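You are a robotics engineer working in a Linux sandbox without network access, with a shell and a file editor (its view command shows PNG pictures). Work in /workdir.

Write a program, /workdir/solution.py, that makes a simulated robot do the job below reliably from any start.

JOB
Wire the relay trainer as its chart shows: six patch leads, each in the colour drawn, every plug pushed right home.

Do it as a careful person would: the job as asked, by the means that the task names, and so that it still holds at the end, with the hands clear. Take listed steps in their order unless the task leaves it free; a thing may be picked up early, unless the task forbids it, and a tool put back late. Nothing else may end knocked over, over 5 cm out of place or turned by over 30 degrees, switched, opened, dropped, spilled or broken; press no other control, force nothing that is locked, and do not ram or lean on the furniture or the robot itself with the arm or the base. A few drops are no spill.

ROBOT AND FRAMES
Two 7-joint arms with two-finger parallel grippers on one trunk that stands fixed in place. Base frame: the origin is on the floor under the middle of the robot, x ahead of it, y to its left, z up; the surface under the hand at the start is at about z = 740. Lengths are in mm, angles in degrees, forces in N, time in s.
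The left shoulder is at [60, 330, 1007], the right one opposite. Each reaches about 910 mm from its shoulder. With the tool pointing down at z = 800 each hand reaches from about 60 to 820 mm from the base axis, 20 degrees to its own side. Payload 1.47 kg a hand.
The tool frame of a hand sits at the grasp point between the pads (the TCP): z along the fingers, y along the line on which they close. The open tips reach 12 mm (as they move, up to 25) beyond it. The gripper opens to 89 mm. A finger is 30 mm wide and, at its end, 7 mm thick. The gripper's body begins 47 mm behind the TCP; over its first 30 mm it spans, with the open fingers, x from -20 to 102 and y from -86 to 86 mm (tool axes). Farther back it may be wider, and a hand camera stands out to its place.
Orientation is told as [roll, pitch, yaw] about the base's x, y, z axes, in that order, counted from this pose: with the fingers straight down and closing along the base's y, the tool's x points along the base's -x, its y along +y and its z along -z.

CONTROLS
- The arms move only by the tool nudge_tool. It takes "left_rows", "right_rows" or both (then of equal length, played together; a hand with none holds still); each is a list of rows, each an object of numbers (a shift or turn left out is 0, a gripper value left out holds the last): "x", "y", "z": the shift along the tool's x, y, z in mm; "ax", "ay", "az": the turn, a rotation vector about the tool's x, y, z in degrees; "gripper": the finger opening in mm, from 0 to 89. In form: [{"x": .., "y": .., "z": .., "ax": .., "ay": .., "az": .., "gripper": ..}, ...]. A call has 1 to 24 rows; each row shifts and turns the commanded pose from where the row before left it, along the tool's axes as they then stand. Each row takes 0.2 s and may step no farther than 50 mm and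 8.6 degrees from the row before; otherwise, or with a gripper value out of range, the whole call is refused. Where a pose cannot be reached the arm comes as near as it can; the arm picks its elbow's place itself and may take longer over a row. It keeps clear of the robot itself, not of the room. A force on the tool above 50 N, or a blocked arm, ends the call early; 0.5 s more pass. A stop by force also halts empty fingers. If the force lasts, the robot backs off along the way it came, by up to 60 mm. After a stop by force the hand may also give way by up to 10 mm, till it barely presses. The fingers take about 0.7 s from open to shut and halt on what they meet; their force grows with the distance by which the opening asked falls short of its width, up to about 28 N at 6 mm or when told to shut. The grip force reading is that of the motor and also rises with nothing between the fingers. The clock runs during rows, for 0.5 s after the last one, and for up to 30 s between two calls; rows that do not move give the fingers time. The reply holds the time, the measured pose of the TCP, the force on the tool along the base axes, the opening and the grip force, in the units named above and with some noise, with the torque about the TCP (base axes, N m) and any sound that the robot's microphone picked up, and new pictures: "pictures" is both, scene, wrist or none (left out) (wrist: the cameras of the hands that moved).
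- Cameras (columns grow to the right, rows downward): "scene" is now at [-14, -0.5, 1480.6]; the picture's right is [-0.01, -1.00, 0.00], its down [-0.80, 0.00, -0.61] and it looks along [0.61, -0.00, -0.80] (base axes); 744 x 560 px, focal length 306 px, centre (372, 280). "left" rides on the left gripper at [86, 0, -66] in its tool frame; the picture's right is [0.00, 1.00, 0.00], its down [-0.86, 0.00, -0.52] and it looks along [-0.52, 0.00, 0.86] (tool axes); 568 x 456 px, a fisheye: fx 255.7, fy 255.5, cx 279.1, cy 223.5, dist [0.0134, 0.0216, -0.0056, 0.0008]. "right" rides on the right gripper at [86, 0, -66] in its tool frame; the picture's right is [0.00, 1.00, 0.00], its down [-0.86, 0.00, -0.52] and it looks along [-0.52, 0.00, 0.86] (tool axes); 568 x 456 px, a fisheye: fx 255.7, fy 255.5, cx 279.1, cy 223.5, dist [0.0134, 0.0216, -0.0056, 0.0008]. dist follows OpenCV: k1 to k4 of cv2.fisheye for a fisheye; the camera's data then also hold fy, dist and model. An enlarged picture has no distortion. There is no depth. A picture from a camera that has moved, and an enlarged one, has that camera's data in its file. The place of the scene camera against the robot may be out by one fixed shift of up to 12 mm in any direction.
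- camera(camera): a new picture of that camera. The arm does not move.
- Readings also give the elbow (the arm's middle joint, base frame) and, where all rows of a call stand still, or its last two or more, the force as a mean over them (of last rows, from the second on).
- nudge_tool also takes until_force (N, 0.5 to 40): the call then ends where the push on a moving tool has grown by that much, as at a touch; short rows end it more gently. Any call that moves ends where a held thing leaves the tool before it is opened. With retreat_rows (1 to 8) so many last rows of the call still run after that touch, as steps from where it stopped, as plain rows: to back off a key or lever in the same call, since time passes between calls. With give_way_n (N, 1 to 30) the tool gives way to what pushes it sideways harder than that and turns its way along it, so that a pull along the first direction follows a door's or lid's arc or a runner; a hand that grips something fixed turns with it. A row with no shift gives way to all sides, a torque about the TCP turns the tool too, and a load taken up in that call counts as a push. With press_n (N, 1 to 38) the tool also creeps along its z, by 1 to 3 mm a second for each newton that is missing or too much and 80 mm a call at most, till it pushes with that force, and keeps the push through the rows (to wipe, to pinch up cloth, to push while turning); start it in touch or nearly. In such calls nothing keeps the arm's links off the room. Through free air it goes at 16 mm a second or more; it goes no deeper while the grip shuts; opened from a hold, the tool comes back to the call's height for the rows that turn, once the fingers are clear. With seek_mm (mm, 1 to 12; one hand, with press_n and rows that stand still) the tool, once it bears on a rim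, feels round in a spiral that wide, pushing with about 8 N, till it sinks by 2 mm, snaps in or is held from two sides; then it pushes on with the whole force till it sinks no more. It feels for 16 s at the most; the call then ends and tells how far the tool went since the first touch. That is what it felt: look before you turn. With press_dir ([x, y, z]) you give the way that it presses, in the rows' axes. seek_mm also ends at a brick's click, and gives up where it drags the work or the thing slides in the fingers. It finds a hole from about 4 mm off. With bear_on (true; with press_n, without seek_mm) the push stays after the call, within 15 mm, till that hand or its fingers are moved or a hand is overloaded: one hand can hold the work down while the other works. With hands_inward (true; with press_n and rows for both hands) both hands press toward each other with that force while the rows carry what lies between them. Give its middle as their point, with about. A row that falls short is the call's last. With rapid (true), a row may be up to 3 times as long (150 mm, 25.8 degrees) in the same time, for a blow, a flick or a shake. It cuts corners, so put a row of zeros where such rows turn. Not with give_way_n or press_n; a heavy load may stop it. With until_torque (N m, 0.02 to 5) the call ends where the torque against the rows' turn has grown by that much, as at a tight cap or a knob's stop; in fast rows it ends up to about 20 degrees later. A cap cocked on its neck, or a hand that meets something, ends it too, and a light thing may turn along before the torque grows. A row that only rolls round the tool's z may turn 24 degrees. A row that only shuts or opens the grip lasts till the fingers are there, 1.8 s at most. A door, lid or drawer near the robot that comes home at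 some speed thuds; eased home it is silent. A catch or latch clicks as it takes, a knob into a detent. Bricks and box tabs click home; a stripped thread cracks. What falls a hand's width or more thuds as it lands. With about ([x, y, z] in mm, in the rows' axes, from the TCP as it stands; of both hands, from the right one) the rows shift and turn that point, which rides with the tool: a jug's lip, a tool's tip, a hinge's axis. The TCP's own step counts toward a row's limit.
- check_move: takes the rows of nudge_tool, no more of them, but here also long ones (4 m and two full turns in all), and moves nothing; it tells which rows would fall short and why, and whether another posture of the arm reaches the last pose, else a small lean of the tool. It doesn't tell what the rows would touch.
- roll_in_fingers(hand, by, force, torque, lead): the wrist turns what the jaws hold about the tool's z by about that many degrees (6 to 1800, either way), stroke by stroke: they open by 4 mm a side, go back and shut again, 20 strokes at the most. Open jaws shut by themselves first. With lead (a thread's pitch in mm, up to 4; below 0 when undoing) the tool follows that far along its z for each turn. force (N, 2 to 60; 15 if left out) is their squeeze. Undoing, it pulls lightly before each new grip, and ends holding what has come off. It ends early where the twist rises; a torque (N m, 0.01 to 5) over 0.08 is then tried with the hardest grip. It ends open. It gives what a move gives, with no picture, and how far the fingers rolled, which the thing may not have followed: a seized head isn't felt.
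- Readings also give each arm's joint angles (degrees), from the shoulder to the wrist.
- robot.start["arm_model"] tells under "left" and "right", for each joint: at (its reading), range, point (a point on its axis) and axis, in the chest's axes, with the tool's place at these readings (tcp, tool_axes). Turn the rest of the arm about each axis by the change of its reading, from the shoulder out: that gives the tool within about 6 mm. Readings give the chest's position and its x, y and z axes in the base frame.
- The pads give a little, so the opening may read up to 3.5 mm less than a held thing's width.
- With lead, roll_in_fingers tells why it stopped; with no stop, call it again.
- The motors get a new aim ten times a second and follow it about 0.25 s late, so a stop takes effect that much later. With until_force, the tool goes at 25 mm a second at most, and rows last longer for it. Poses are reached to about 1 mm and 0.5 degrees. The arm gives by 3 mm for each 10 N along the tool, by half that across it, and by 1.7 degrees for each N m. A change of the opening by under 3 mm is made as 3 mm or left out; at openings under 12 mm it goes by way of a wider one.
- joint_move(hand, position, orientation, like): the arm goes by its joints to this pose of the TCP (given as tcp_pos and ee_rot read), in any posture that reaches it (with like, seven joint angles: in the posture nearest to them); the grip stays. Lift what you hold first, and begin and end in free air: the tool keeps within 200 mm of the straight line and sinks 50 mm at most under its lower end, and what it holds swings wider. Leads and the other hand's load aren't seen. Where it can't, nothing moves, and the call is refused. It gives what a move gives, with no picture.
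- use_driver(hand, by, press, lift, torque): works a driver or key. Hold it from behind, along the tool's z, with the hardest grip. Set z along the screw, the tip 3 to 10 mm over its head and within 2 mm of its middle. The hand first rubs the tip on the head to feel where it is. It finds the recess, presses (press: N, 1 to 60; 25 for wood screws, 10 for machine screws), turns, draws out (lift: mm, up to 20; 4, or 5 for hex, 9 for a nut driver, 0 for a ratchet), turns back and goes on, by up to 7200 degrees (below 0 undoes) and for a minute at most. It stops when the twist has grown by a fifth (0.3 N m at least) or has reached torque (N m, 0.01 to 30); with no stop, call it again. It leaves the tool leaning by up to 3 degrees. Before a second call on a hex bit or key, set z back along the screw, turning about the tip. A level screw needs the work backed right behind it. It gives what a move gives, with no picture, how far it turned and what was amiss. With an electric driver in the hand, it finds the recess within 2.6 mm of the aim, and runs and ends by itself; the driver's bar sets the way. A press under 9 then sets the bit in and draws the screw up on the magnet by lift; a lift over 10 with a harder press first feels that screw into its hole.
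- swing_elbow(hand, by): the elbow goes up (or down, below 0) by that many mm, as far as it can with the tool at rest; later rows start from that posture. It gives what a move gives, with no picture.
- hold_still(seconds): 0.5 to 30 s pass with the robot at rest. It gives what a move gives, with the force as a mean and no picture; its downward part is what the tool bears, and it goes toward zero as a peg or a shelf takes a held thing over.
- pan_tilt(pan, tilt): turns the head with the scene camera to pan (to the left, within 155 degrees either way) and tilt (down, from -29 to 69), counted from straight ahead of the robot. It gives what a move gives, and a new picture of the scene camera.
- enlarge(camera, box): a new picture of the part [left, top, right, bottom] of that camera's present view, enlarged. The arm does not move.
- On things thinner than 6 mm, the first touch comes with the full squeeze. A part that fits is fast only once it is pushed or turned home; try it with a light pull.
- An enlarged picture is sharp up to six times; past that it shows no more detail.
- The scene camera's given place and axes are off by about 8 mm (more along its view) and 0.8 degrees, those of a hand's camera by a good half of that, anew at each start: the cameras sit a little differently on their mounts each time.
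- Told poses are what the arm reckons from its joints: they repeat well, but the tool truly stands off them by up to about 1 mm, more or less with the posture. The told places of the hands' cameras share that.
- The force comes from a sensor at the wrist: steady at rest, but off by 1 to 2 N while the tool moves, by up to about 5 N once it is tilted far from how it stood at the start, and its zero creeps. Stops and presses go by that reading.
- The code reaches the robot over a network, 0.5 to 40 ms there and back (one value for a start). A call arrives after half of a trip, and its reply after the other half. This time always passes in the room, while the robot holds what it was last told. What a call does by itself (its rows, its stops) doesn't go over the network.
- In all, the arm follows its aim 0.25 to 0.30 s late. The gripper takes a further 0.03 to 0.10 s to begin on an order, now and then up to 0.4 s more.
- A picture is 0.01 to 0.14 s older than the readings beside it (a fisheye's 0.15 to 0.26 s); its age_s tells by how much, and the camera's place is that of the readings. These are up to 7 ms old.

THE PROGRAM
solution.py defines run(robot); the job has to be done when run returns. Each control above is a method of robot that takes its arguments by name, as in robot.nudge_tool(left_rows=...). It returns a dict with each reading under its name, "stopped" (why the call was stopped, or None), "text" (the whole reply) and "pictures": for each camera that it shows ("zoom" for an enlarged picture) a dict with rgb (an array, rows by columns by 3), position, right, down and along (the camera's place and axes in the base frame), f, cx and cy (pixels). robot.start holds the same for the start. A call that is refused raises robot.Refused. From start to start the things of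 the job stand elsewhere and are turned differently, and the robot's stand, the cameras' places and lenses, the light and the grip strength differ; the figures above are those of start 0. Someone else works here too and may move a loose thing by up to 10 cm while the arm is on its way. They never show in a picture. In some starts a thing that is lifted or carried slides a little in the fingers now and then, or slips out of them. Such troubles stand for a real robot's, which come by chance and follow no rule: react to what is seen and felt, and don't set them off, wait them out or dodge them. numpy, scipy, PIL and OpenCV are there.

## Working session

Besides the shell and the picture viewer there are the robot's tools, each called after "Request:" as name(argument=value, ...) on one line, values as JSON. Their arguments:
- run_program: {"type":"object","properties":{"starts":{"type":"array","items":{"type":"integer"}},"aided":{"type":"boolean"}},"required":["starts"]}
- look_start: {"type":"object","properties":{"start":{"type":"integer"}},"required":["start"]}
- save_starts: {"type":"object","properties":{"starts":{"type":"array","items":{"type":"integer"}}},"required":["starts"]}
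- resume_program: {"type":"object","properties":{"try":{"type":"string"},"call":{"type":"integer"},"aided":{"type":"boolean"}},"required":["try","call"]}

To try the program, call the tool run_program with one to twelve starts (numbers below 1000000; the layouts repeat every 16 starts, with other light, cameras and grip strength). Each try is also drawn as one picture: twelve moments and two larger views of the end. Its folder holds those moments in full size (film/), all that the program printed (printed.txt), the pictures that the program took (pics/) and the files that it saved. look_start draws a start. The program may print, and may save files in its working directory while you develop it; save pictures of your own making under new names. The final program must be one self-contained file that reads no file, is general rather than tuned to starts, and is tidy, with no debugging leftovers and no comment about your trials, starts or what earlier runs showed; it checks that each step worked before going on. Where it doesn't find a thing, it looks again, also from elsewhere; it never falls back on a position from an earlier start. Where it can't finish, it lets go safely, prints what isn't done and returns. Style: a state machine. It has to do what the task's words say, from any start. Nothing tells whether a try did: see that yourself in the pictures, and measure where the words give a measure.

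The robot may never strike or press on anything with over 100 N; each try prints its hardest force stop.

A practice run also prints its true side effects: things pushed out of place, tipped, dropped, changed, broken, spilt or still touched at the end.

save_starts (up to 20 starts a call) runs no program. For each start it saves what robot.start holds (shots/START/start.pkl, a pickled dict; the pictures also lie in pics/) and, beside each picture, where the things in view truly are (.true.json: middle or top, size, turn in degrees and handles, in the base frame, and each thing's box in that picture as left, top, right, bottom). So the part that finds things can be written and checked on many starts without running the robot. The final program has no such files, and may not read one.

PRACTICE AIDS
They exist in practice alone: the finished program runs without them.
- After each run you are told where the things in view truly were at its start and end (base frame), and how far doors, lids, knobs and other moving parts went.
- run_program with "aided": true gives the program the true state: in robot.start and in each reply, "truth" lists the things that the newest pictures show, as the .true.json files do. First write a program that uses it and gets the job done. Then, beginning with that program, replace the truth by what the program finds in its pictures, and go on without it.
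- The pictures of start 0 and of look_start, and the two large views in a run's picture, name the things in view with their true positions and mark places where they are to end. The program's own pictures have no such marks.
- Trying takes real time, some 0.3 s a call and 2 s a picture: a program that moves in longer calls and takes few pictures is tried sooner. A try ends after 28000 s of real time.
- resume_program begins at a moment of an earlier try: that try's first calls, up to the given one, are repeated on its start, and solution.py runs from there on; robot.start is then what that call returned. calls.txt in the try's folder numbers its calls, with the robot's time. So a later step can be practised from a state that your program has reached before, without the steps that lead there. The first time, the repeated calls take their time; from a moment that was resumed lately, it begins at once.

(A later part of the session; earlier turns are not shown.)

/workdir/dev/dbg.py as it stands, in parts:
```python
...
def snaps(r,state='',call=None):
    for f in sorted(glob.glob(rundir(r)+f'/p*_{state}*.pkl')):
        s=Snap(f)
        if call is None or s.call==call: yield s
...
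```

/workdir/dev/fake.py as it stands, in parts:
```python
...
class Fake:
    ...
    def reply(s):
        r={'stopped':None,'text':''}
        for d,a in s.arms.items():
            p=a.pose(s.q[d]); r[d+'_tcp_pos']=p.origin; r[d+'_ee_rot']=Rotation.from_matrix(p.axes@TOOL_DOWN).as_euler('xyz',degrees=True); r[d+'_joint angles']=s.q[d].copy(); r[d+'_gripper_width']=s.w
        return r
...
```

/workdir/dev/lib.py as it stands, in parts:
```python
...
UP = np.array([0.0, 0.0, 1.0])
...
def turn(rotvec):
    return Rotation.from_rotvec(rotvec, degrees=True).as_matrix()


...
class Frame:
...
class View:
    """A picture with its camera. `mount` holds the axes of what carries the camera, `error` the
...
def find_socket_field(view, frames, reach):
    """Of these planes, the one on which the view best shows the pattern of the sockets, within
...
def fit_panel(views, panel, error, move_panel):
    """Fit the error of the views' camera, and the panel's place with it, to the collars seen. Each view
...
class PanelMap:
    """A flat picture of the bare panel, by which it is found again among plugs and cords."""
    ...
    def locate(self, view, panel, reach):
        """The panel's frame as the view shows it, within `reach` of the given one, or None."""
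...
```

View /workdir/v/m.png

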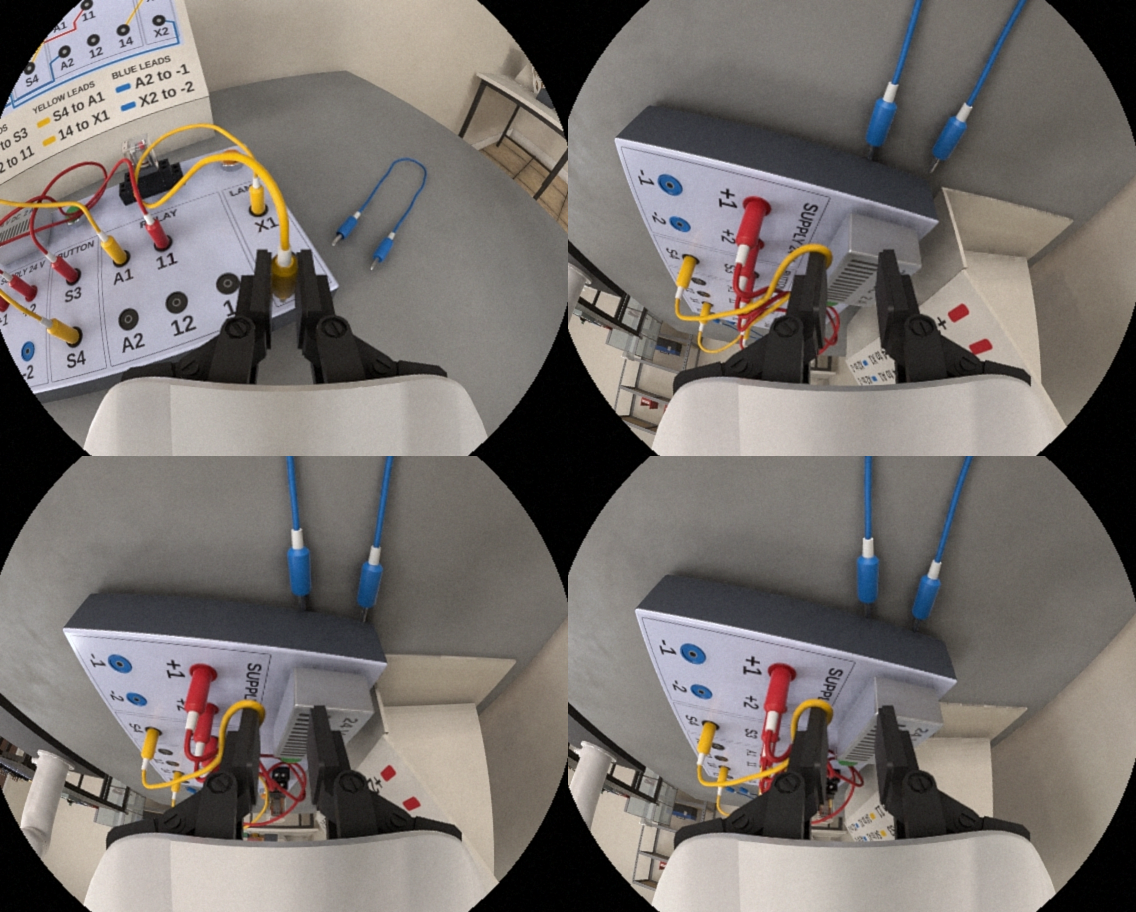

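```bash
cd /workdir; cat > dev/e51.py <<'E'
import re,glob,numpy as np,collections
tot=collections.Counter(); hits=[]
mags=collections.defaultdict(list)
for f in sorted(glob.glob('/workdir/runs/02[2-9]_*/log.txt')):
    state=''
    for l in open(f):
        if l.startswith('> '): state=l.split()[1]
        m=re.match(r'\s+#(\d+) (joint|nudge) (\w) t(\d+) \[(.*?)\] F\[(.*?)\] w(\S+)(.*)',l)
        if m and (m[2]=='joint' or state in('hoist','carry','lay_aside')):
            F=np.array(list(map(float,m[6].split(','))))
            tot[state]+=1; mags[state].append(np.linalg.norm(F))
            if np.linalg.norm(F)>3.5 and 'start94' not in f: hits.append((f.split('/')[-2],state,m[1],m[2],m[5],m[6],m[7],m[8][-60:]))
for s,v in mags.items(): print(s,len(v),np.percentile(v,[50,90,99,99.9,100]).round(1))
print(len(hits))
for h in hits[:70]: print(*h)
E
python dev/e51.py | cut -c1-190
```

```text
find_trainer 156 [0.3 0.6 0.8 0.9 0.9]
calibrate 1100 [0.4 1.4 4.4 6.3 6.7]
read_chart 156 [0.4 1.2 2.9 3.1 3.1]
reach_plug 1653 [ 0.7  1.5 11.3 20.6 21.2]
hoist 1766 [0.7 1.2 1.8 2.3 2.5]
carry 1995 [1.  2.6 4.7 6.8 6.9]
find_plug 748 [0.7 1.5 2.9 3.7 4. ]
inspect 167 [ 0.9  1.8  3.5 19.5 22.6]
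return_to_plug 20 [1.2 2.5 2.9 2.9 2.9]
lay_aside 122 [ 0.7  1.4  4.5 10.6 11.4]
pinch_cord 36 [0.5 1.1 1.2 1.2 1.2]
search_plug 7 [0.7 1.  1.3 1.3 1.3]
X 13 [0.9 2.2 3.4 3.5 3.5]
put_off 6 [0.8 1.2 1.2 1.2 1.2]
121
022_start41 calibrate 17 joint 606.6, -96.5, 881.1 2.0, 1.9, -2.4 88.8    [21, 30, 1, 138, -4, -53, 0] 1  
022_start41 calibrate 20 joint 579.4, -209.1, 881.2 2.4, 1.8, -2.2 88.8    [11, 25, 0, 150, -4, -60, 0] 0  
022_start41 carry 145 joint 592.6, -109.6, 860.6 2.7, 2.2, -2.7 12.8    [26, 37, 3, 138, 14, -66, -3] 0  
022_start41 carry 185 joint 610.5, -34.7, 908.3 2.7, 1.7, -2.4 12.8    [34, 32, 0, 131, 16, -54, -5] 0  
022_start41 carry 265 joint 540.2, -90.1, 861.3 2.9, 2.1, -2.7 12.8    [43, 36, 2, 140, 39, -68, -3] 0  
022_start41 carry 322 joint 601.5, -206.6, 860.4 2.2, 2.2, -2.8 12.8    [9, 36, 2, 143, -4, -69, -1] 0  
022_start41 carry 361 joint 553.1, -234.8, 860.4 2.8, 2.1, -2.6 12.8    [18, 33, -2, 153, 10, -76, 2] 0  
022_start41 carry 442 joint 535.6, -67.0, 861.0 2.7, 2.2, -2.7 12.8    [44, 37, 5, 137, 44, -68, -6] 0  
022_start41 carry 481 joint 448.7, -192.2, 943.7 2.4, 1.4, -2.4 12.8    [27, -16, 12, 171, 42, -33, -17] 1  
022_start41 carry 482 joint 546.9, -204.2, 860.5 2.7, 2.0, -2.5 12.8    [19, 34, 4, 152, 18, -76, -1] 0  
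022_start41 carry 519 joint 557.8, -45.6, 908.6 2.3, 2.0, -2.5 12.8    [30, 27, -1, 143, -1, -60, 1] 0  
022_start43 carry 182 joint 594.7, -163.2, 861.5 3.6, -0.6, 0.3 12.8    [25, 37, 4, 140, 26, -68, -4] 0  
023_start39 calibrate 37 joint 531.6, 14.6, 880.9 3.6, 3.0, -2.5 88.8    [41, 28, 1, 142, 18, -56, -4] 0  
023_start39 calibrate 40 joint 469.5, 114.3, 881.4 3.2, 3.5, -3.1 88.8    [41, 21, 2, 161, 26, -67, 1] 1  
023_start39 carry 67 joint 504.8, 178.6, 861.6 3.0, 3.2, -3.3 12.8    [44, 35, 2, 147, 58, -72, 0] 0  
023_start39 carry 105 joint 441.6, 132.5, 885.7 2.0, 1.9, -2.4 12.8    [44, 5, 11, 145, 96, -34, -50] 1  
023_start39 carry 106 joint 527.8, 79.1, 861.2 2.6, 2.9, -3.1 12.8    [53, 42, 2, 125, 72, -66, -14] 0  
023_start39 reach_plug 128 joint 434.0, 316.5, 950.9 2.1, 2.1, -2.2 24.0    [10, -39, 1, 173, 45, -1, -35] 1  
023_start39 carry 244 nudge 537.2, -32.0, 860.7 3.2, 3.2, -2.4 12.8       
023_start39 carry 404 nudge 461.0, 90.5, 860.2 2.5, 2.1, -2.1 12.8       
023_start49 lay_aside 492 nudge 389.3, 223.1, 767.4 -3.5, 2.6, 10.5 25.7       
023_start55 carry 164 joint 537.7, -33.6, 860.1 -0.5, 1.7, -3.7 12.8    [32, 36, 5, 142, 10, -68, -4] 1  
023_start55 carry 200 joint 516.2, 50.5, 946.3 -0.5, 1.8, -3.4 12.8    [42, 10, -2, 137, 1, -20, 10] 0  
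023_start55 carry 201 joint 560.4, 49.5, 908.4 -0.6, 1.4, -3.7 12.8    [38, 32, -1, 132, 0, -54, 0] 0  
023_start55 carry 284 nudge 486.1, -10.6, 861.2 -1.0, 1.9, -2.8 12.8       
023_start55 carry 323 joint 558.1, -115.8, 860.0 -0.9, 2.0, -3.4 12.8    [22, 35, 3, 146, 4, -71, -2] 0  
023_start55 carry 377 joint 515.7, -150.4, 859.5 -0.4, 1.9, -3.4 12.8    [32, 34, -1, 154, 18, -77, 3] 0  
023_start55 carry 458 joint 401.7, 0.1, 893.5 -1.2, 1.6, -3.0 12.8    [45, 6, 16, 157, 42, -38, 5] 3  
023_start55 carry 459 joint 480.8, 16.4, 871.8 -0.9, 1.9, -3.3 12.8    [57, 36, 5, 134, 52, -66, -10] 0  
023_start55 carry 498 joint 522.5, -204.3, 859.7 -0.8, 1.9, -3.1 12.8    [30, 34, -12, 157, 6, -79, 8] 1  
023_start55 carry 535 joint 489.7, 38.6, 907.7 -0.6, 2.0, -3.5 12.8    [48, 27, 0, 143, 18, -60, -4] 1  
023_start59 calibrate 33 joint 580.5, -128.4, 880.2 -2.5, 3.6, -1.0 88.8    [54, 43, -1, 110, 39, -41, -18] 0  
023_start59 calibrate 36 joint 533.1, -20.8, 880.2 -2.8, 3.1, -1.3 88.8    [53, 33, 0, 131, 44, -53, -12] 0  
023_start59 carry 81 nudge 576.5, 35.0, 861.7 -3.3, 3.9, -0.6 12.9       
023_start59 carry 123 joint 572.8, 1.3, 1025.7 -2.0, 2.8, -1.2 12.9    [114, 17, -80, 126, 29, 5, -8] 1  
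023_start59 carry 124 joint 596.9, -50.7, 861.2 -3.3, 3.7, -0.9 12.9    [52, 48, 0, 110, 49, -54, -17] 0  
023_start59 reach_plug 146 joint 462.4, 259.0, 951.5 -2.1, 2.7, -0.8 24.1    [6, -29, 15, 165, 49, 1, -40] 1  
023_start59 carry 245 joint 577.7, -170.5, 861.2 -2.7, 3.5, -1.5 12.9    [57, 53, -1, 99, 40, -47, -18] 0  
023_start59 carry 407 nudge 513.2, 40.4, 861.3 -3.5, 3.4, -1.0 12.9       
024_start65 calibrate 40 joint 476.3, 52.9, 880.7 3.8, 0.9, -2.0 88.8    [51, 24, 1, 151, 38, -62, -3] 0  
024_start65 carry 68 nudge 516.8, 41.6, 861.2 3.3, 0.2, -2.3 12.8       
024_start65 carry 187 joint 506.1, -6.8, 1011.8 3.2, 0.3, -2.0 12.8    [49, 8, 7, 139, 52, -45, -5] 0  
024_start65 carry 188 joint 537.7, -20.4, 896.4 3.7, 0.7, -2.1 12.8    [59, 47, 4, 100, 85, -66, -35] 0  
024_start65 carry 229 nudge 515.8, -103.5, 860.5 3.2, 0.2, -2.6 12.8       
024_start65 carry 396 nudge 464.4, 31.6, 861.2 3.7, 0.1, -1.8 12.8       
024_start67 calibrate 37 joint 537.5, 24.6, 881.5 5.0, 1.0, -3.1 88.9    [39, 28, 0, 143, 16, -56, -3] 0  
024_start67 calibrate 40 joint 491.9, 133.3, 881.3 5.6, 1.3, -3.5 88.9    [36, 21, -1, 160, 20, -66, 1] 0  
024_start67 carry 105 nudge 471.9, 132.2, 850.9 3.1, 0.9, -1.4 12.8       
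024_start67 carry 106 joint 508.2, 123.2, 856.0 4.4, 1.0, -2.6 12.8    [24, 17, 4, 157, 7, -48, 20] 0  
024_start67 carry 107 joint 544.6, 113.8, 861.9 5.3, 0.9, -4.4 12.8    [41, 37, 5, 137, 50, -68, -6] 0  
024_start67 reach_plug 129 joint 435.2, 376.6, 948.2 2.9, 1.0, -2.5 24.0    [-8, -38, 4, 170, 23, 10, -23] 1  
024_start67 carry 187 joint 450.7, 74.2, 895.5 4.8, 0.7, -2.2 12.8    [30, 6, 14, 162, 25, -45, 20] 4  
024_start67 carry 188 joint 546.3, 68.4, 872.5 5.2, 0.7, -4.2 12.8    [47, 38, 4, 130, 58, -65, -13] 0  
024_start67 reach_plug 210 joint 532.2, 151.3, 923.7 4.2, 1.0, -2.8 24.0    [37, 7, 3, 148, 54, -38, 8] 1  
024_start67 carry 229 nudge 536.3, -27.1, 861.6 6.1, 0.8, -2.9 12.8       
024_start67 find_plug 251 joint 443.7, 316.3, 949.2 2.9, 0.7, -2.0 24.0    [3, -36, 1, 171, 10, 5, -23] 1  
024_start67 carry 391 joint 409.0, 48.4, 968.3 3.7, 0.1, -1.0 12.8    [28, -22, 17, 153, 74, 8, -34] 0  
024_start67 carry 393 nudge 474.5, 105.8, 861.4 5.3, 0.9, -4.1 12.8       
024_start67 find_plug 415 joint 368.5, 65.2, 898.7 3.8, 0.4, -1.3 24.0    [54, -16, -5, 171, 22, -21, 9] 2  
024_start67 carry 431 joint 401.6, 17.9, 894.3 4.0, 0.5, -2.3 12.8    [54, 7, 13, 150, 70, -37, 1] 1  
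024_start67 carry 432 joint 486.7, 34.6, 873.8 5.0, 0.7, -4.2 12.8    [60, 38, 3, 130, 69, -67, -12] 0  
024_start67 reach_plug 454 joint 408.8, 294.3, 974.0 3.4, 0.4, -2.3 24.0    [-1, -53, 14, 175, 45, 16, -31] 2  
024_start70 calibrate 36 joint 562.6, -5.9, 881.0 0.5, -1.5, -3.4 88.8    [49, 34, -1, 129, 40, -51, -11] 0  
024_start70 carry 63 joint 598.1, -3.6, 861.4 0.6, -1.3, -3.8 12.9    [33, 41, 3, 127, 11, -59, -4] 1  
024_start70 carry 99 joint 526.0, -45.9, 886.6 0.3, -0.9, -3.6 12.9    [47, 22, 3, 133, 35, -30, -5] 0  
024_start70 carry 100 joint 628.2, -40.1, 861.5 0.4, -1.5, -4.2 12.9    [44, 47, 0, 112, 34, -52, -12] 0  
024_start70 carry 217 joint 592.6, -159.2, 860.7 0.8, -1.2, -3.9 12.9    [50, 51, 0, 104, 25, -46, -11] 0  
024_start70 carry 253 joint 525.2, -122.8, 855.5 0.8, -1.1, -3.8 12.9    [47, 38, 15, 111, 62, -38, -29] 1  
024_start70 carry 254 joint 548.7, -132.8, 861.6 0.8, -1.7, -3.7 12.9    [63, 60, 3, 79, 82, -59, -43] 0  
024_start70 carry 371 nudge 537.9, -18.4, 861.2 0.8, -1.2, -3.6 12.9       
```

```bash
cd /workdir; sed -i 's/np.linalg.norm(F)>3.5 and/np.linalg.norm(F)>7 and/' dev/e51.py; python dev/e51.py | tail -n +15 | cut -c1-190; cd dev; sed -n 1,221p src/1_view.py
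```

```text
2
023_start49 lay_aside 492 nudge 389.3, 223.1, 767.4 -3.5, 2.6, 10.5 25.7       
024_start74 inspect 526 joint 416.4, 328.3, 936.5 2.1, -3.3, -22.3 24.0    [-5, -42, 10, 172, 43, 15, -37] 1  

# ---------------------------------------------------------------- pictures

class View:
    """A picture with its camera. `mount` holds the axes of what carries the camera, `error` the
    camera's true shift and turn against its told place, in these axes, and `gains` what takes out
    its colour cast."""

    def __init__(self, picture, mount, error, gains):
        self.picture, self.mount, self.gains = picture, mount, gains
        u, _, vt = np.linalg.svd(np.array([picture[k] for k in ("right", "down", "along")]).T)
        self.frame = Frame(np.array(picture["position"]) + mount @ error[:3],
                           turn(mount @ error[3:]) @ u @ vt)
        self.focal = np.array([picture["f"], picture.get("fy", picture["f"])])
        self.centre = np.array([picture["cx"], picture["cy"]])
        self.fisheye = picture["dist"] if picture.get("model") == "fisheye" else None

    @cached_property
    def rgb(self):
        return np.clip(self.picture["rgb"] * self.gains + 0.5, 0, 255).astype(np.uint8)

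    def corrected(self, error):
        return View(self.picture, self.mount, error, self.gains)

    def project(self, points):
        q = self.frame.into(points)
        if self.fisheye is None:
            return q[..., :2] / np.maximum(q[..., 2:], 1e-3) * self.focal + self.centre
        off_axis = np.hypot(q[..., 0], q[..., 1]) + 1e-9
        angle = np.arctan2(off_axis, q[..., 2])
        bent = angle * np.polyval([*self.fisheye[::-1], 1.0], np.minimum(angle, 1.4) ** 2)
        return q[..., :2] * (bent / off_axis)[..., None] * self.focal + self.centre

    def shows(self, points, border=2):
        pixels = self.project(points)
        inside = np.all((pixels >= border) & (pixels < np.array(self.rgb.shape[1::-1]) - border), -1)
        if self.fisheye is not None:
            inside &= distance(pixels, self.centre) < 1.08 * self.focal[0] - border
        return inside

    def pixels_per_mm(self, point):
        return self.focal[0] / distance(point, self.frame.origin)

    def sample(self, points, image=None):
        """The picture, or an image of its size, at a two-dimensional array of points."""
        pixels = np.clip(self.project(points), -1e4, 1e4).astype(np.float32)
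        return cv2.remap(self.rgb if image is None else image, pixels[..., 0], pixels[..., 1],
                         cv2.INTER_LINEAR)

    def box_round(self, points, least=45):
        """A box for enlarging, of the picture's proportions, that holds these points."""
        pixels = self.project(points).reshape(-1, 2)
        size = np.array(self.rgb.shape[1::-1])
        shape = size / size[0] if self.fisheye is None else np.ones(2)
        half = shape * max(least, np.max(np.ptp(pixels, axis=0) / 2 / shape))
        half = np.minimum(half, size / 2 - 1)
        middle = np.clip((pixels.min(0) + pixels.max(0)) / 2, half, size - half)
        return [int(v) for v in (*(middle - half), *(middle + half))]


def lightness(rgb):
    """High on white and grey, low on black and on any strong colour."""
    return rgb.min(-1).astype(np.float32)


def tint(rgb, colour):
    """How strongly each pixel has that colour: about 0 on grey and 0.7 on a lead."""
    r, g, b = np.moveaxis(rgb.astype(np.float32), -1, 0)
    if colour == "red":
        excess = r - np.maximum(g, b) - np.maximum(g - b, 0)
    elif colour == "yellow":
        excess = np.minimum(np.minimum(r, g) - b, 2.5 * g - 1.2 * r - b)
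    else:
        excess = np.minimum(b - r, 2.5 * (b - g))
    return np.maximum(excess, 0) / (np.maximum(np.maximum(r, g), b) + 15)


def lead_tint(rgb):
    """How strongly each pixel has the colour of any lead."""
    return np.max([tint(rgb, colour) for colour in COLOURS], axis=0)


def disc(diameter):
    size = max(1, int(round(diameter))) | 1
    return cv2.getStructuringElement(cv2.MORPH_ELLIPSE, (size, size))


def best_match(image, template):
    """Score of the template's best place, and its offset (row, column) from the image's middle."""
    scores = cv2.matchTemplate(image, template, cv2.TM_CCOEFF_NORMED)
    peak = np.array(np.unravel_index(np.argmax(scores), scores.shape))
    offset = peak - (np.array(scores.shape) - 1) / 2
    if np.any(peak == 0) or np.any(peak == np.array(scores.shape) - 1):
        return 0.0, offset
    top = scores[tuple(peak)]
    for axis, step in enumerate(np.eye(2, dtype=int)):
        before, after = scores[tuple(peak - step)], scores[tuple(peak + step)]
        offset[axis] += (before - after) / min(2 * (before + after - 2 * top), -1e-6)
    return float(top), offset


def span(half, step):
    return np.arange(-round(half / step), round(half / step) + 1) * step


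# ---------------------------------------------------------------- the panel

def draw_collars(points, centres):
    gap = np.min([distance(points, centre) for centre in centres], axis=0)
    return np.clip(gap - COLLAR_RADIUS + 0.5, 0, 1).astype(np.float32)


def find_socket_field(view, frames, reach):
    """Of these planes, the one on which the view best shows the pattern of the sockets, within
    `reach` (x, y) of its origin. Gives the score and the frame, shifted onto the pattern."""
    step, middle = 2.0, np.array([-40.0, 0.0, 0.0])
    template = draw_collars(grid(span(46, step), span(166, step)) + middle, SOCKETS.values())
    points = grid(span(46 + reach[0], step), span(166 + reach[1], step)) + middle
    light = cv2.GaussianBlur(np.log(lightness(view.rgb) + 30), (0, 0), 0.8)
    found = []
    for frame in frames:
        flat = view.sample(frame.out(points), light)
        flat = flat - cv2.morphologyEx(flat, cv2.MORPH_CLOSE, np.ones((15, 15)))
        score, offset = best_match(flat, template)
        found.append((score, Frame(frame.out([*offset * step, 0]), frame.axes)))
    return max(found, key=lambda item: item[0])


def find_collars(view, frame, leeway):
    """Where the view shows the sockets' collars, as points in the frame's plane. Those that match
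    worse than the best by more than `leeway` are left out."""
    step = 0.5
    template = draw_collars(grid(span(13, step), span(13, step)), [np.zeros(3)])
    window = grid(span(23, step), span(23, step))
    light = lightness(view.rgb)
    found = {}
    for name in SOCKETS:
        score, offset = best_match(view.sample(frame.out(window + SOCKETS[name]), light), template)
        point = frame.out(SOCKETS[name] + [*offset * step, 0])
        if view.shows(point, border=15):
            found[name] = (score, point)
    least = max([0.8] + [score for score, _ in found.values()]) - leeway
    return {name: point for name, (score, point) in found.items() if score > least}


def fit_panel(views, panel, error, move_panel):
    """Fit the error of the views' camera, and the panel's place with it, to the collars seen. Each view
    may be a little off on its own. Gives the error, the panel, and the views that fit well, each with
    the panel as it shows it."""
    sightings = []
    for view in views:
        view = view.corrected(error)
        _, seen = find_socket_field(
            view, [Frame(panel.origin, turn(UP * a) @ panel.axes) for a in (-3, 0, 3)], (40, 40))
        collars = find_collars(view, seen, leeway=0.08)
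        if len(collars) >= 4:
            sightings.append((view, [SOCKETS[name] for name in collars], view.project(list(collars.values()))))

    def unpack(x):
        frame = Frame(panel.origin + x[6:9], turn(UP * x[9]) @ panel.axes)
        return frame, [(view.corrected(x[:6]), frame.shifted(shift))
                       for (view, _, _), shift in zip(sightings, x[10:].reshape(-1, 3))]

    def misfits(x):
        return [(view.project(frame.out(places)) - pixels).ravel() / view.pixels_per_mm(panel.origin)
                for (view, frame), (_, places, pixels) in zip(unpack(x)[1], sightings)]

    weights = np.repeat([0.06, 1, 0.001 if move_panel else 100, 0.5], [3, 3, 4, 3 * len(sightings)])
    fit = least_squares(lambda x: np.concatenate([*misfits(x), x * weights]),
                        np.r_[error, np.zeros(len(weights) - 6)], loss="soft_l1", f_scale=0.3).x
    frame, pairs = unpack(fit)
    return fit[:6], frame, [pair for pair, misfit in zip(pairs, misfits(fit)) if np.median(np.abs(misfit)) < 0.8]


def colour_gains(sightings):
    """The gains under which these views, each given with its panel, show that in its true colour."""
    face = grid(span(100, 4), span(170, 4))
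    pixels = np.concatenate([view.sample(panel.out(face), view.picture["rgb"])[view.shows(panel.out(face))]
                             for view, panel in sightings]).astype(float)
    low, high = np.percentile(pixels.sum(1), [45, 75])
    gains = PANEL_COLOUR / np.median(pixels[(pixels.sum(1) >= low) & (pixels.sum(1) <= high)], axis=0)
    return gains / gains[1]


class PanelMap:
    """A flat picture of the bare panel, by which it is found again among plugs and cords."""
    STEP = 0.5
    MARKS = [place + [shift, 0, 0] for place in SOCKETS.values() for shift in (0, -21)] + [
        np.array([25.0, y, 0]) for y in (145, 108, 45, -55, -151)]

    def __init__(self, sightings):
        face = grid(span(110, self.STEP), span(180, self.STEP)) + PANEL_LEVEL * UP
        layers = [np.where(view.shows(panel.out(face)), lightness(view.sample(panel.out(face))), np.nan)
                  for view, panel in sightings]
        layers = np.array([layer / np.nanpercentile(layer, 70) for layer in layers])
        self.image = np.ma.median(np.ma.masked_invalid(layers), axis=0).filled(1).astype(np.float32)

    def locate(self, view, panel, reach):
        """The panel's frame as the view shows it, within `reach` of the given one, or None."""
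        thin = 1 if reach < 20 else 2
        step = self.STEP * thin
        light = lightness(view.rgb)
        window = grid(span(12 + reach, step), span(18 + reach, step)) + PANEL_LEVEL * UP
        known, seen = [], []
        for mark in self.MARKS:
            row, column = (mark[:2] + [110, 180]) / self.STEP
            patch = cv2.getRectSubPix(self.image, (73, 49), (column, row))[::thin, ::thin]
            score, offset = best_match(view.sample(panel.out(window + mark), light), patch)
            if score > 0.72:
                known.append(mark[:2])
                seen.append(mark[:2] + offset * step)
        if len(known) < 3:
            return None
        move, agree = cv2.estimateAffinePartial2D(np.array(known), np.array(seen),
                                                  ransacReprojThreshold=2.0 * thin)
        if move is None or agree.sum() < 2 + thin or abs(np.hypot(*move[:, 0]) - 1) > 0.03:
            return None
        known, seen = (np.array(points)[agree.ravel() > 0].mean(0) for points in (known, seen))
        axes = turn(UP * azimuth_of(move[:, 0]))
        return Frame(panel.out(np.r_[seen, 0] - axes @ np.r_[known, 0]), panel.axes @ axes)
```

```bash
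cd /workdir/dev; cat lib.py | head -20; cat build.sh; ls ../runs/029_start94 | grep -E 'inspect|search'; cat > e52.py <<'E'
from dbg import *
planes=lambda z:[Frame(np.array([620,0,z]),turn(UP*yaw)) for yaw in range(-44,45,2)]
for r in ['029_start94']+[f'029_start{k}' for k in (88,89,90,91,92,93,95,96,97,98,99)]+[f'028_start{k}' for k in range(76,88)]:
    for s in list(snaps(r,'inspect','camera'))[:2]:
        sc,p=find_socket_field(s.view,planes(s.bench.panel.origin[2]),(250,400))
        print(r,s.f[-20:],round(sc,2),p.origin,round(p.yaw),'was',s.bench.panel.origin,round(s.bench.panel.yaw))
E
python e52.py
```

```text
"""Wire the relay trainer as its chart shows.

The job is a state machine (class Job). It finds the trainer, reads the chart and then, plug by
plug, finds, picks, carries, starts and seats, checking each step before it goes on.
Lengths are in mm, angles in degrees, forces in N.
"""
import itertools
from dataclasses import dataclass
from functools import cached_property

import cv2
import numpy as np
from scipy.optimize import least_squares
from scipy.sparse import coo_matrix
from scipy.sparse.csgraph import dijkstra
from scipy.spatial.transform import Rotation

# The trainer, in its own frame: origin amid the panel at the height of the socket collars,
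# x towards its back, y to its left.
SOCKETS = {
#!/bin/bash
# build.sh [debug-file] -> solution.py ; dev/lib.py is the importable copy
cd /workdir/dev
cat src/[0-9]_*.py > lib.py
if [ -n "$1" ]; then cat lib.py "$@" > ../solution.py; else cp lib.py ../solution.py; fi
python3 -m py_compile ../solution.py && wc -l lib.py
p752_inspect.pkl
p753_inspect.pkl
p754_inspect.pkl
p755_inspect.pkl
p756_inspect.pkl
p757_inspect.pkl
p758_inspect.pkl
p759_inspect.pkl
p760_inspect.pkl
p761_inspect.pkl
p762_inspect.pkl
p763_inspect.pkl
p764_inspect.pkl
p765_inspect.pkl
p766_inspect.pkl
p767_inspect.pkl
p768_inspect.pkl
p769_inspect.pkl
p770_inspect.pkl
p771_inspect.pkl
p772_inspect.pkl
p773_inspect.pkl
p774_inspect.pkl
029_start94 t94/p752_inspect.pkl 0.76 [725.77 212.23 785.89] -14 was [ 593.78 -144.21  785.89] -3
029_start94 t94/p755_inspect.pkl 0.74 [727.28 211.42 785.89] -14 was [ 593.78 -144.21  785.89] -3
029_start88 t88/p555_inspect.pkl 0.75 [607.77  13.62 786.16] -2 was [605.17  12.13 786.16] -1
029_start89 t89/p554_inspect.pkl 0.72 [662.02 -80.5  785.92] 6 was [659.25 -82.11 785.92] 5
029_start90 t90/p551_inspect.pkl 0.72 [619.34 -49.26 786.13] -4 was [616.49 -50.37 786.13] -4
029_start91 t91/p533_inspect.pkl 0.75 [ 654.77 -143.82  785.83] 4 was [ 652.73 -145.02  785.83] 4
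029_start92 t92/p543_inspect.pkl 0.76 [602.53  16.36 786.26] 2 was [599.42  15.14 786.26] 2
029_start93 t93/p540_inspect.pkl 0.74 [649.89 -38.82 786.02] 8 was [648.18 -40.45 786.02] 7
029_start95 t95/p539_inspect.pkl 0.76 [600.93 -51.3  786.2 ] -4 was [598.63 -52.01 786.2 ] -4
029_start96 t96/p540_inspect.pkl 0.74 [640.53  27.09 786.1 ] 2 was [637.75  25.73 786.1 ] 1
029_start97 t97/p547_inspect.pkl 0.75 [591.68 -71.46 786.16] 2 was [589.07 -73.67 786.16] 2
029_start98 t98/p541_inspect.pkl 0.72 [657.19 -86.86 786.01] -4 was [653.27 -87.01 786.01] -3
029_start99 t99/p538_inspect.pkl 0.77 [611.78   6.05 786.76] 2 was [607.77   8.68 786.76] 3
028_start76 t76/p557_inspect.pkl 0.76 [602.11  15.99 786.23] 2 was [600.34  15.35 786.23] 2
028_start77 t77/p543_inspect.pkl 0.72 [649.42 -39.39 785.81] 6 was [647.06 -39.98 785.81] 7
028_start78 t78/p546_inspect.pkl 0.76 [ 596.94 -148.49  786.33] -4 was [ 593.   -147.09  786.33] -3
028_start79 t79/p543_inspect.pkl 0.77 [602.27 -50.65 785.97] -4 was [599.97 -52.15 785.97] -4
028_start80 t80/p635_inspect.pkl 0.74 [641.15  27.29 786.  ] 2 was [638.77  25.32 786.  ] 1
028_start81 t81/p547_inspect.pkl 0.72 [591.43 -72.18 785.82] 2 was [589.12 -73.84 785.82] 2
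028_start82 t82/p536_inspect.pkl 0.75 [657.76 -85.4  786.29] -4 was [654.56 -87.1  786.29] -3
028_start83 t83/p542_inspect.pkl 0.75 [611.25  10.68 786.  ] 4 was [608.13   7.59 786.  ] 3
028_start84 t84/p550_inspect.pkl 0.75 [646.5 -91.3 786.1] 10 was [642.78 -92.25 786.1 ] 10
028_start85 t85/p530_inspect.pkl 0.75 [ 671.75 -139.7   785.53] 6 was [ 668.74 -140.71  785.53] 7
028_start86 t86/p531_inspect.pkl 0.75 [ 672.12 -137.81  786.01] -2 was [ 669.97 -138.71  786.01] -2
028_start87 t87/p539_inspect.pkl 0.79 [607.05  11.72 786.  ] 12 was [604.18  10.06 786.  ] 12
```

```bash
cd /workdir/dev; cat > e53.py <<'E'
from dbg import *
import collections
C=collections.Counter()
for r in [f'029_start{k}' for k in range(88,100)]+[f'028_start{k}' for k in range(76,88)]:
    ref=next(snaps(r,'read_chart')); sightings=[]
    for side in ('right','left'):
        views=[View(list(s.reply['pictures'].values())[0],s.tool.axes,np.zeros(6),np.ones(3)) for s in snaps(r,'calibrate') if s.args['camera']==side]
        sightings+=fit_panel(views,ref.bench.panel,ref.errors[side],True)[2]
    pm=PanelMap(sightings); out=''
    for st in ('aim','return_to_plug','reach_plug'):
        out+=' '+st+':'
        for s in snaps(r,st,'camera'):
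            new=pm.locate(s.view,s.bench.panel,8)
            c='.' if new else ('N')
            C[st,c]+=1; out+=c
    print(r,out,flush=True)
print(C)
E
time python e53.py
```

```text
029_start88  aim:............ return_to_plug: reach_plug:...N..N.N.N..
029_start89  aim:............ return_to_plug: reach_plug:.N.NNNNNNNNN.
029_start90  aim:............ return_to_plug: reach_plug:.NNN.N.N....
029_start91  aim:............ return_to_plug: reach_plug:.N.NNN.N.N..
029_start92  aim:............ return_to_plug: reach_plug:.N.N.N.N.NN.
029_start93  aim:............ return_to_plug: reach_plug:..NN.N..N...N.
029_start94  aim:........NNNNNNNNNNNN return_to_plug: reach_plug:.NNN.N..NNNNNNNNNNNNNNNNNNNN
029_start95  aim:............ return_to_plug: reach_plug:..NN.N.N.NN.
029_start96  aim:............ return_to_plug: reach_plug:.N.N.NNN..NN
029_start97  aim:............ return_to_plug: reach_plug:.NN.N.NNNNN.
029_start98  aim:............ return_to_plug: reach_plug:.N.NNN.N.....
029_start99  aim:............ return_to_plug: reach_plug:.NNN.N.NNNN.
028_start76  aim:............. return_to_plug: reach_plug:...N...N.NN.
028_start77  aim:............ return_to_plug: reach_plug:.NNN.N..N.....
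028_start78  aim:............ return_to_plug: reach_plug:.N...N.N.NN.
028_start79  aim:............ return_to_plug: reach_plug:...N.N.N.NN.
028_start80  aim:.................... return_to_plug: reach_plug:.N.N.N..N.N.N
028_start81  aim:............ return_to_plug: reach_plug:..NNN.NNNNN.
028_start82  aim:............ return_to_plug: reach_plug:.N.N.N.N.....
028_start83  aim:............ return_to_plug: reach_plug:.NNN.N.NNN..
028_start84  aim:............ return_to_plug: reach_plug:.NNN.....N..
028_start85  aim:............ return_to_plug: reach_plug:.N.N.NNNN.NN.
028_start86  aim:............ return_to_plug: reach_plug:.N.NN.N..N..
028_start87  aim:............ return_to_plug: reach_plug:.NNNNN.NNNN.
Counter({('aim', '.'): 293, ('reach_plug', 'N'): 164, ('reach_plug', '.'): 150, ('aim', 'N'): 12})
real	0m53.903s
user	0m52.687s
sys	0m1.304s
```

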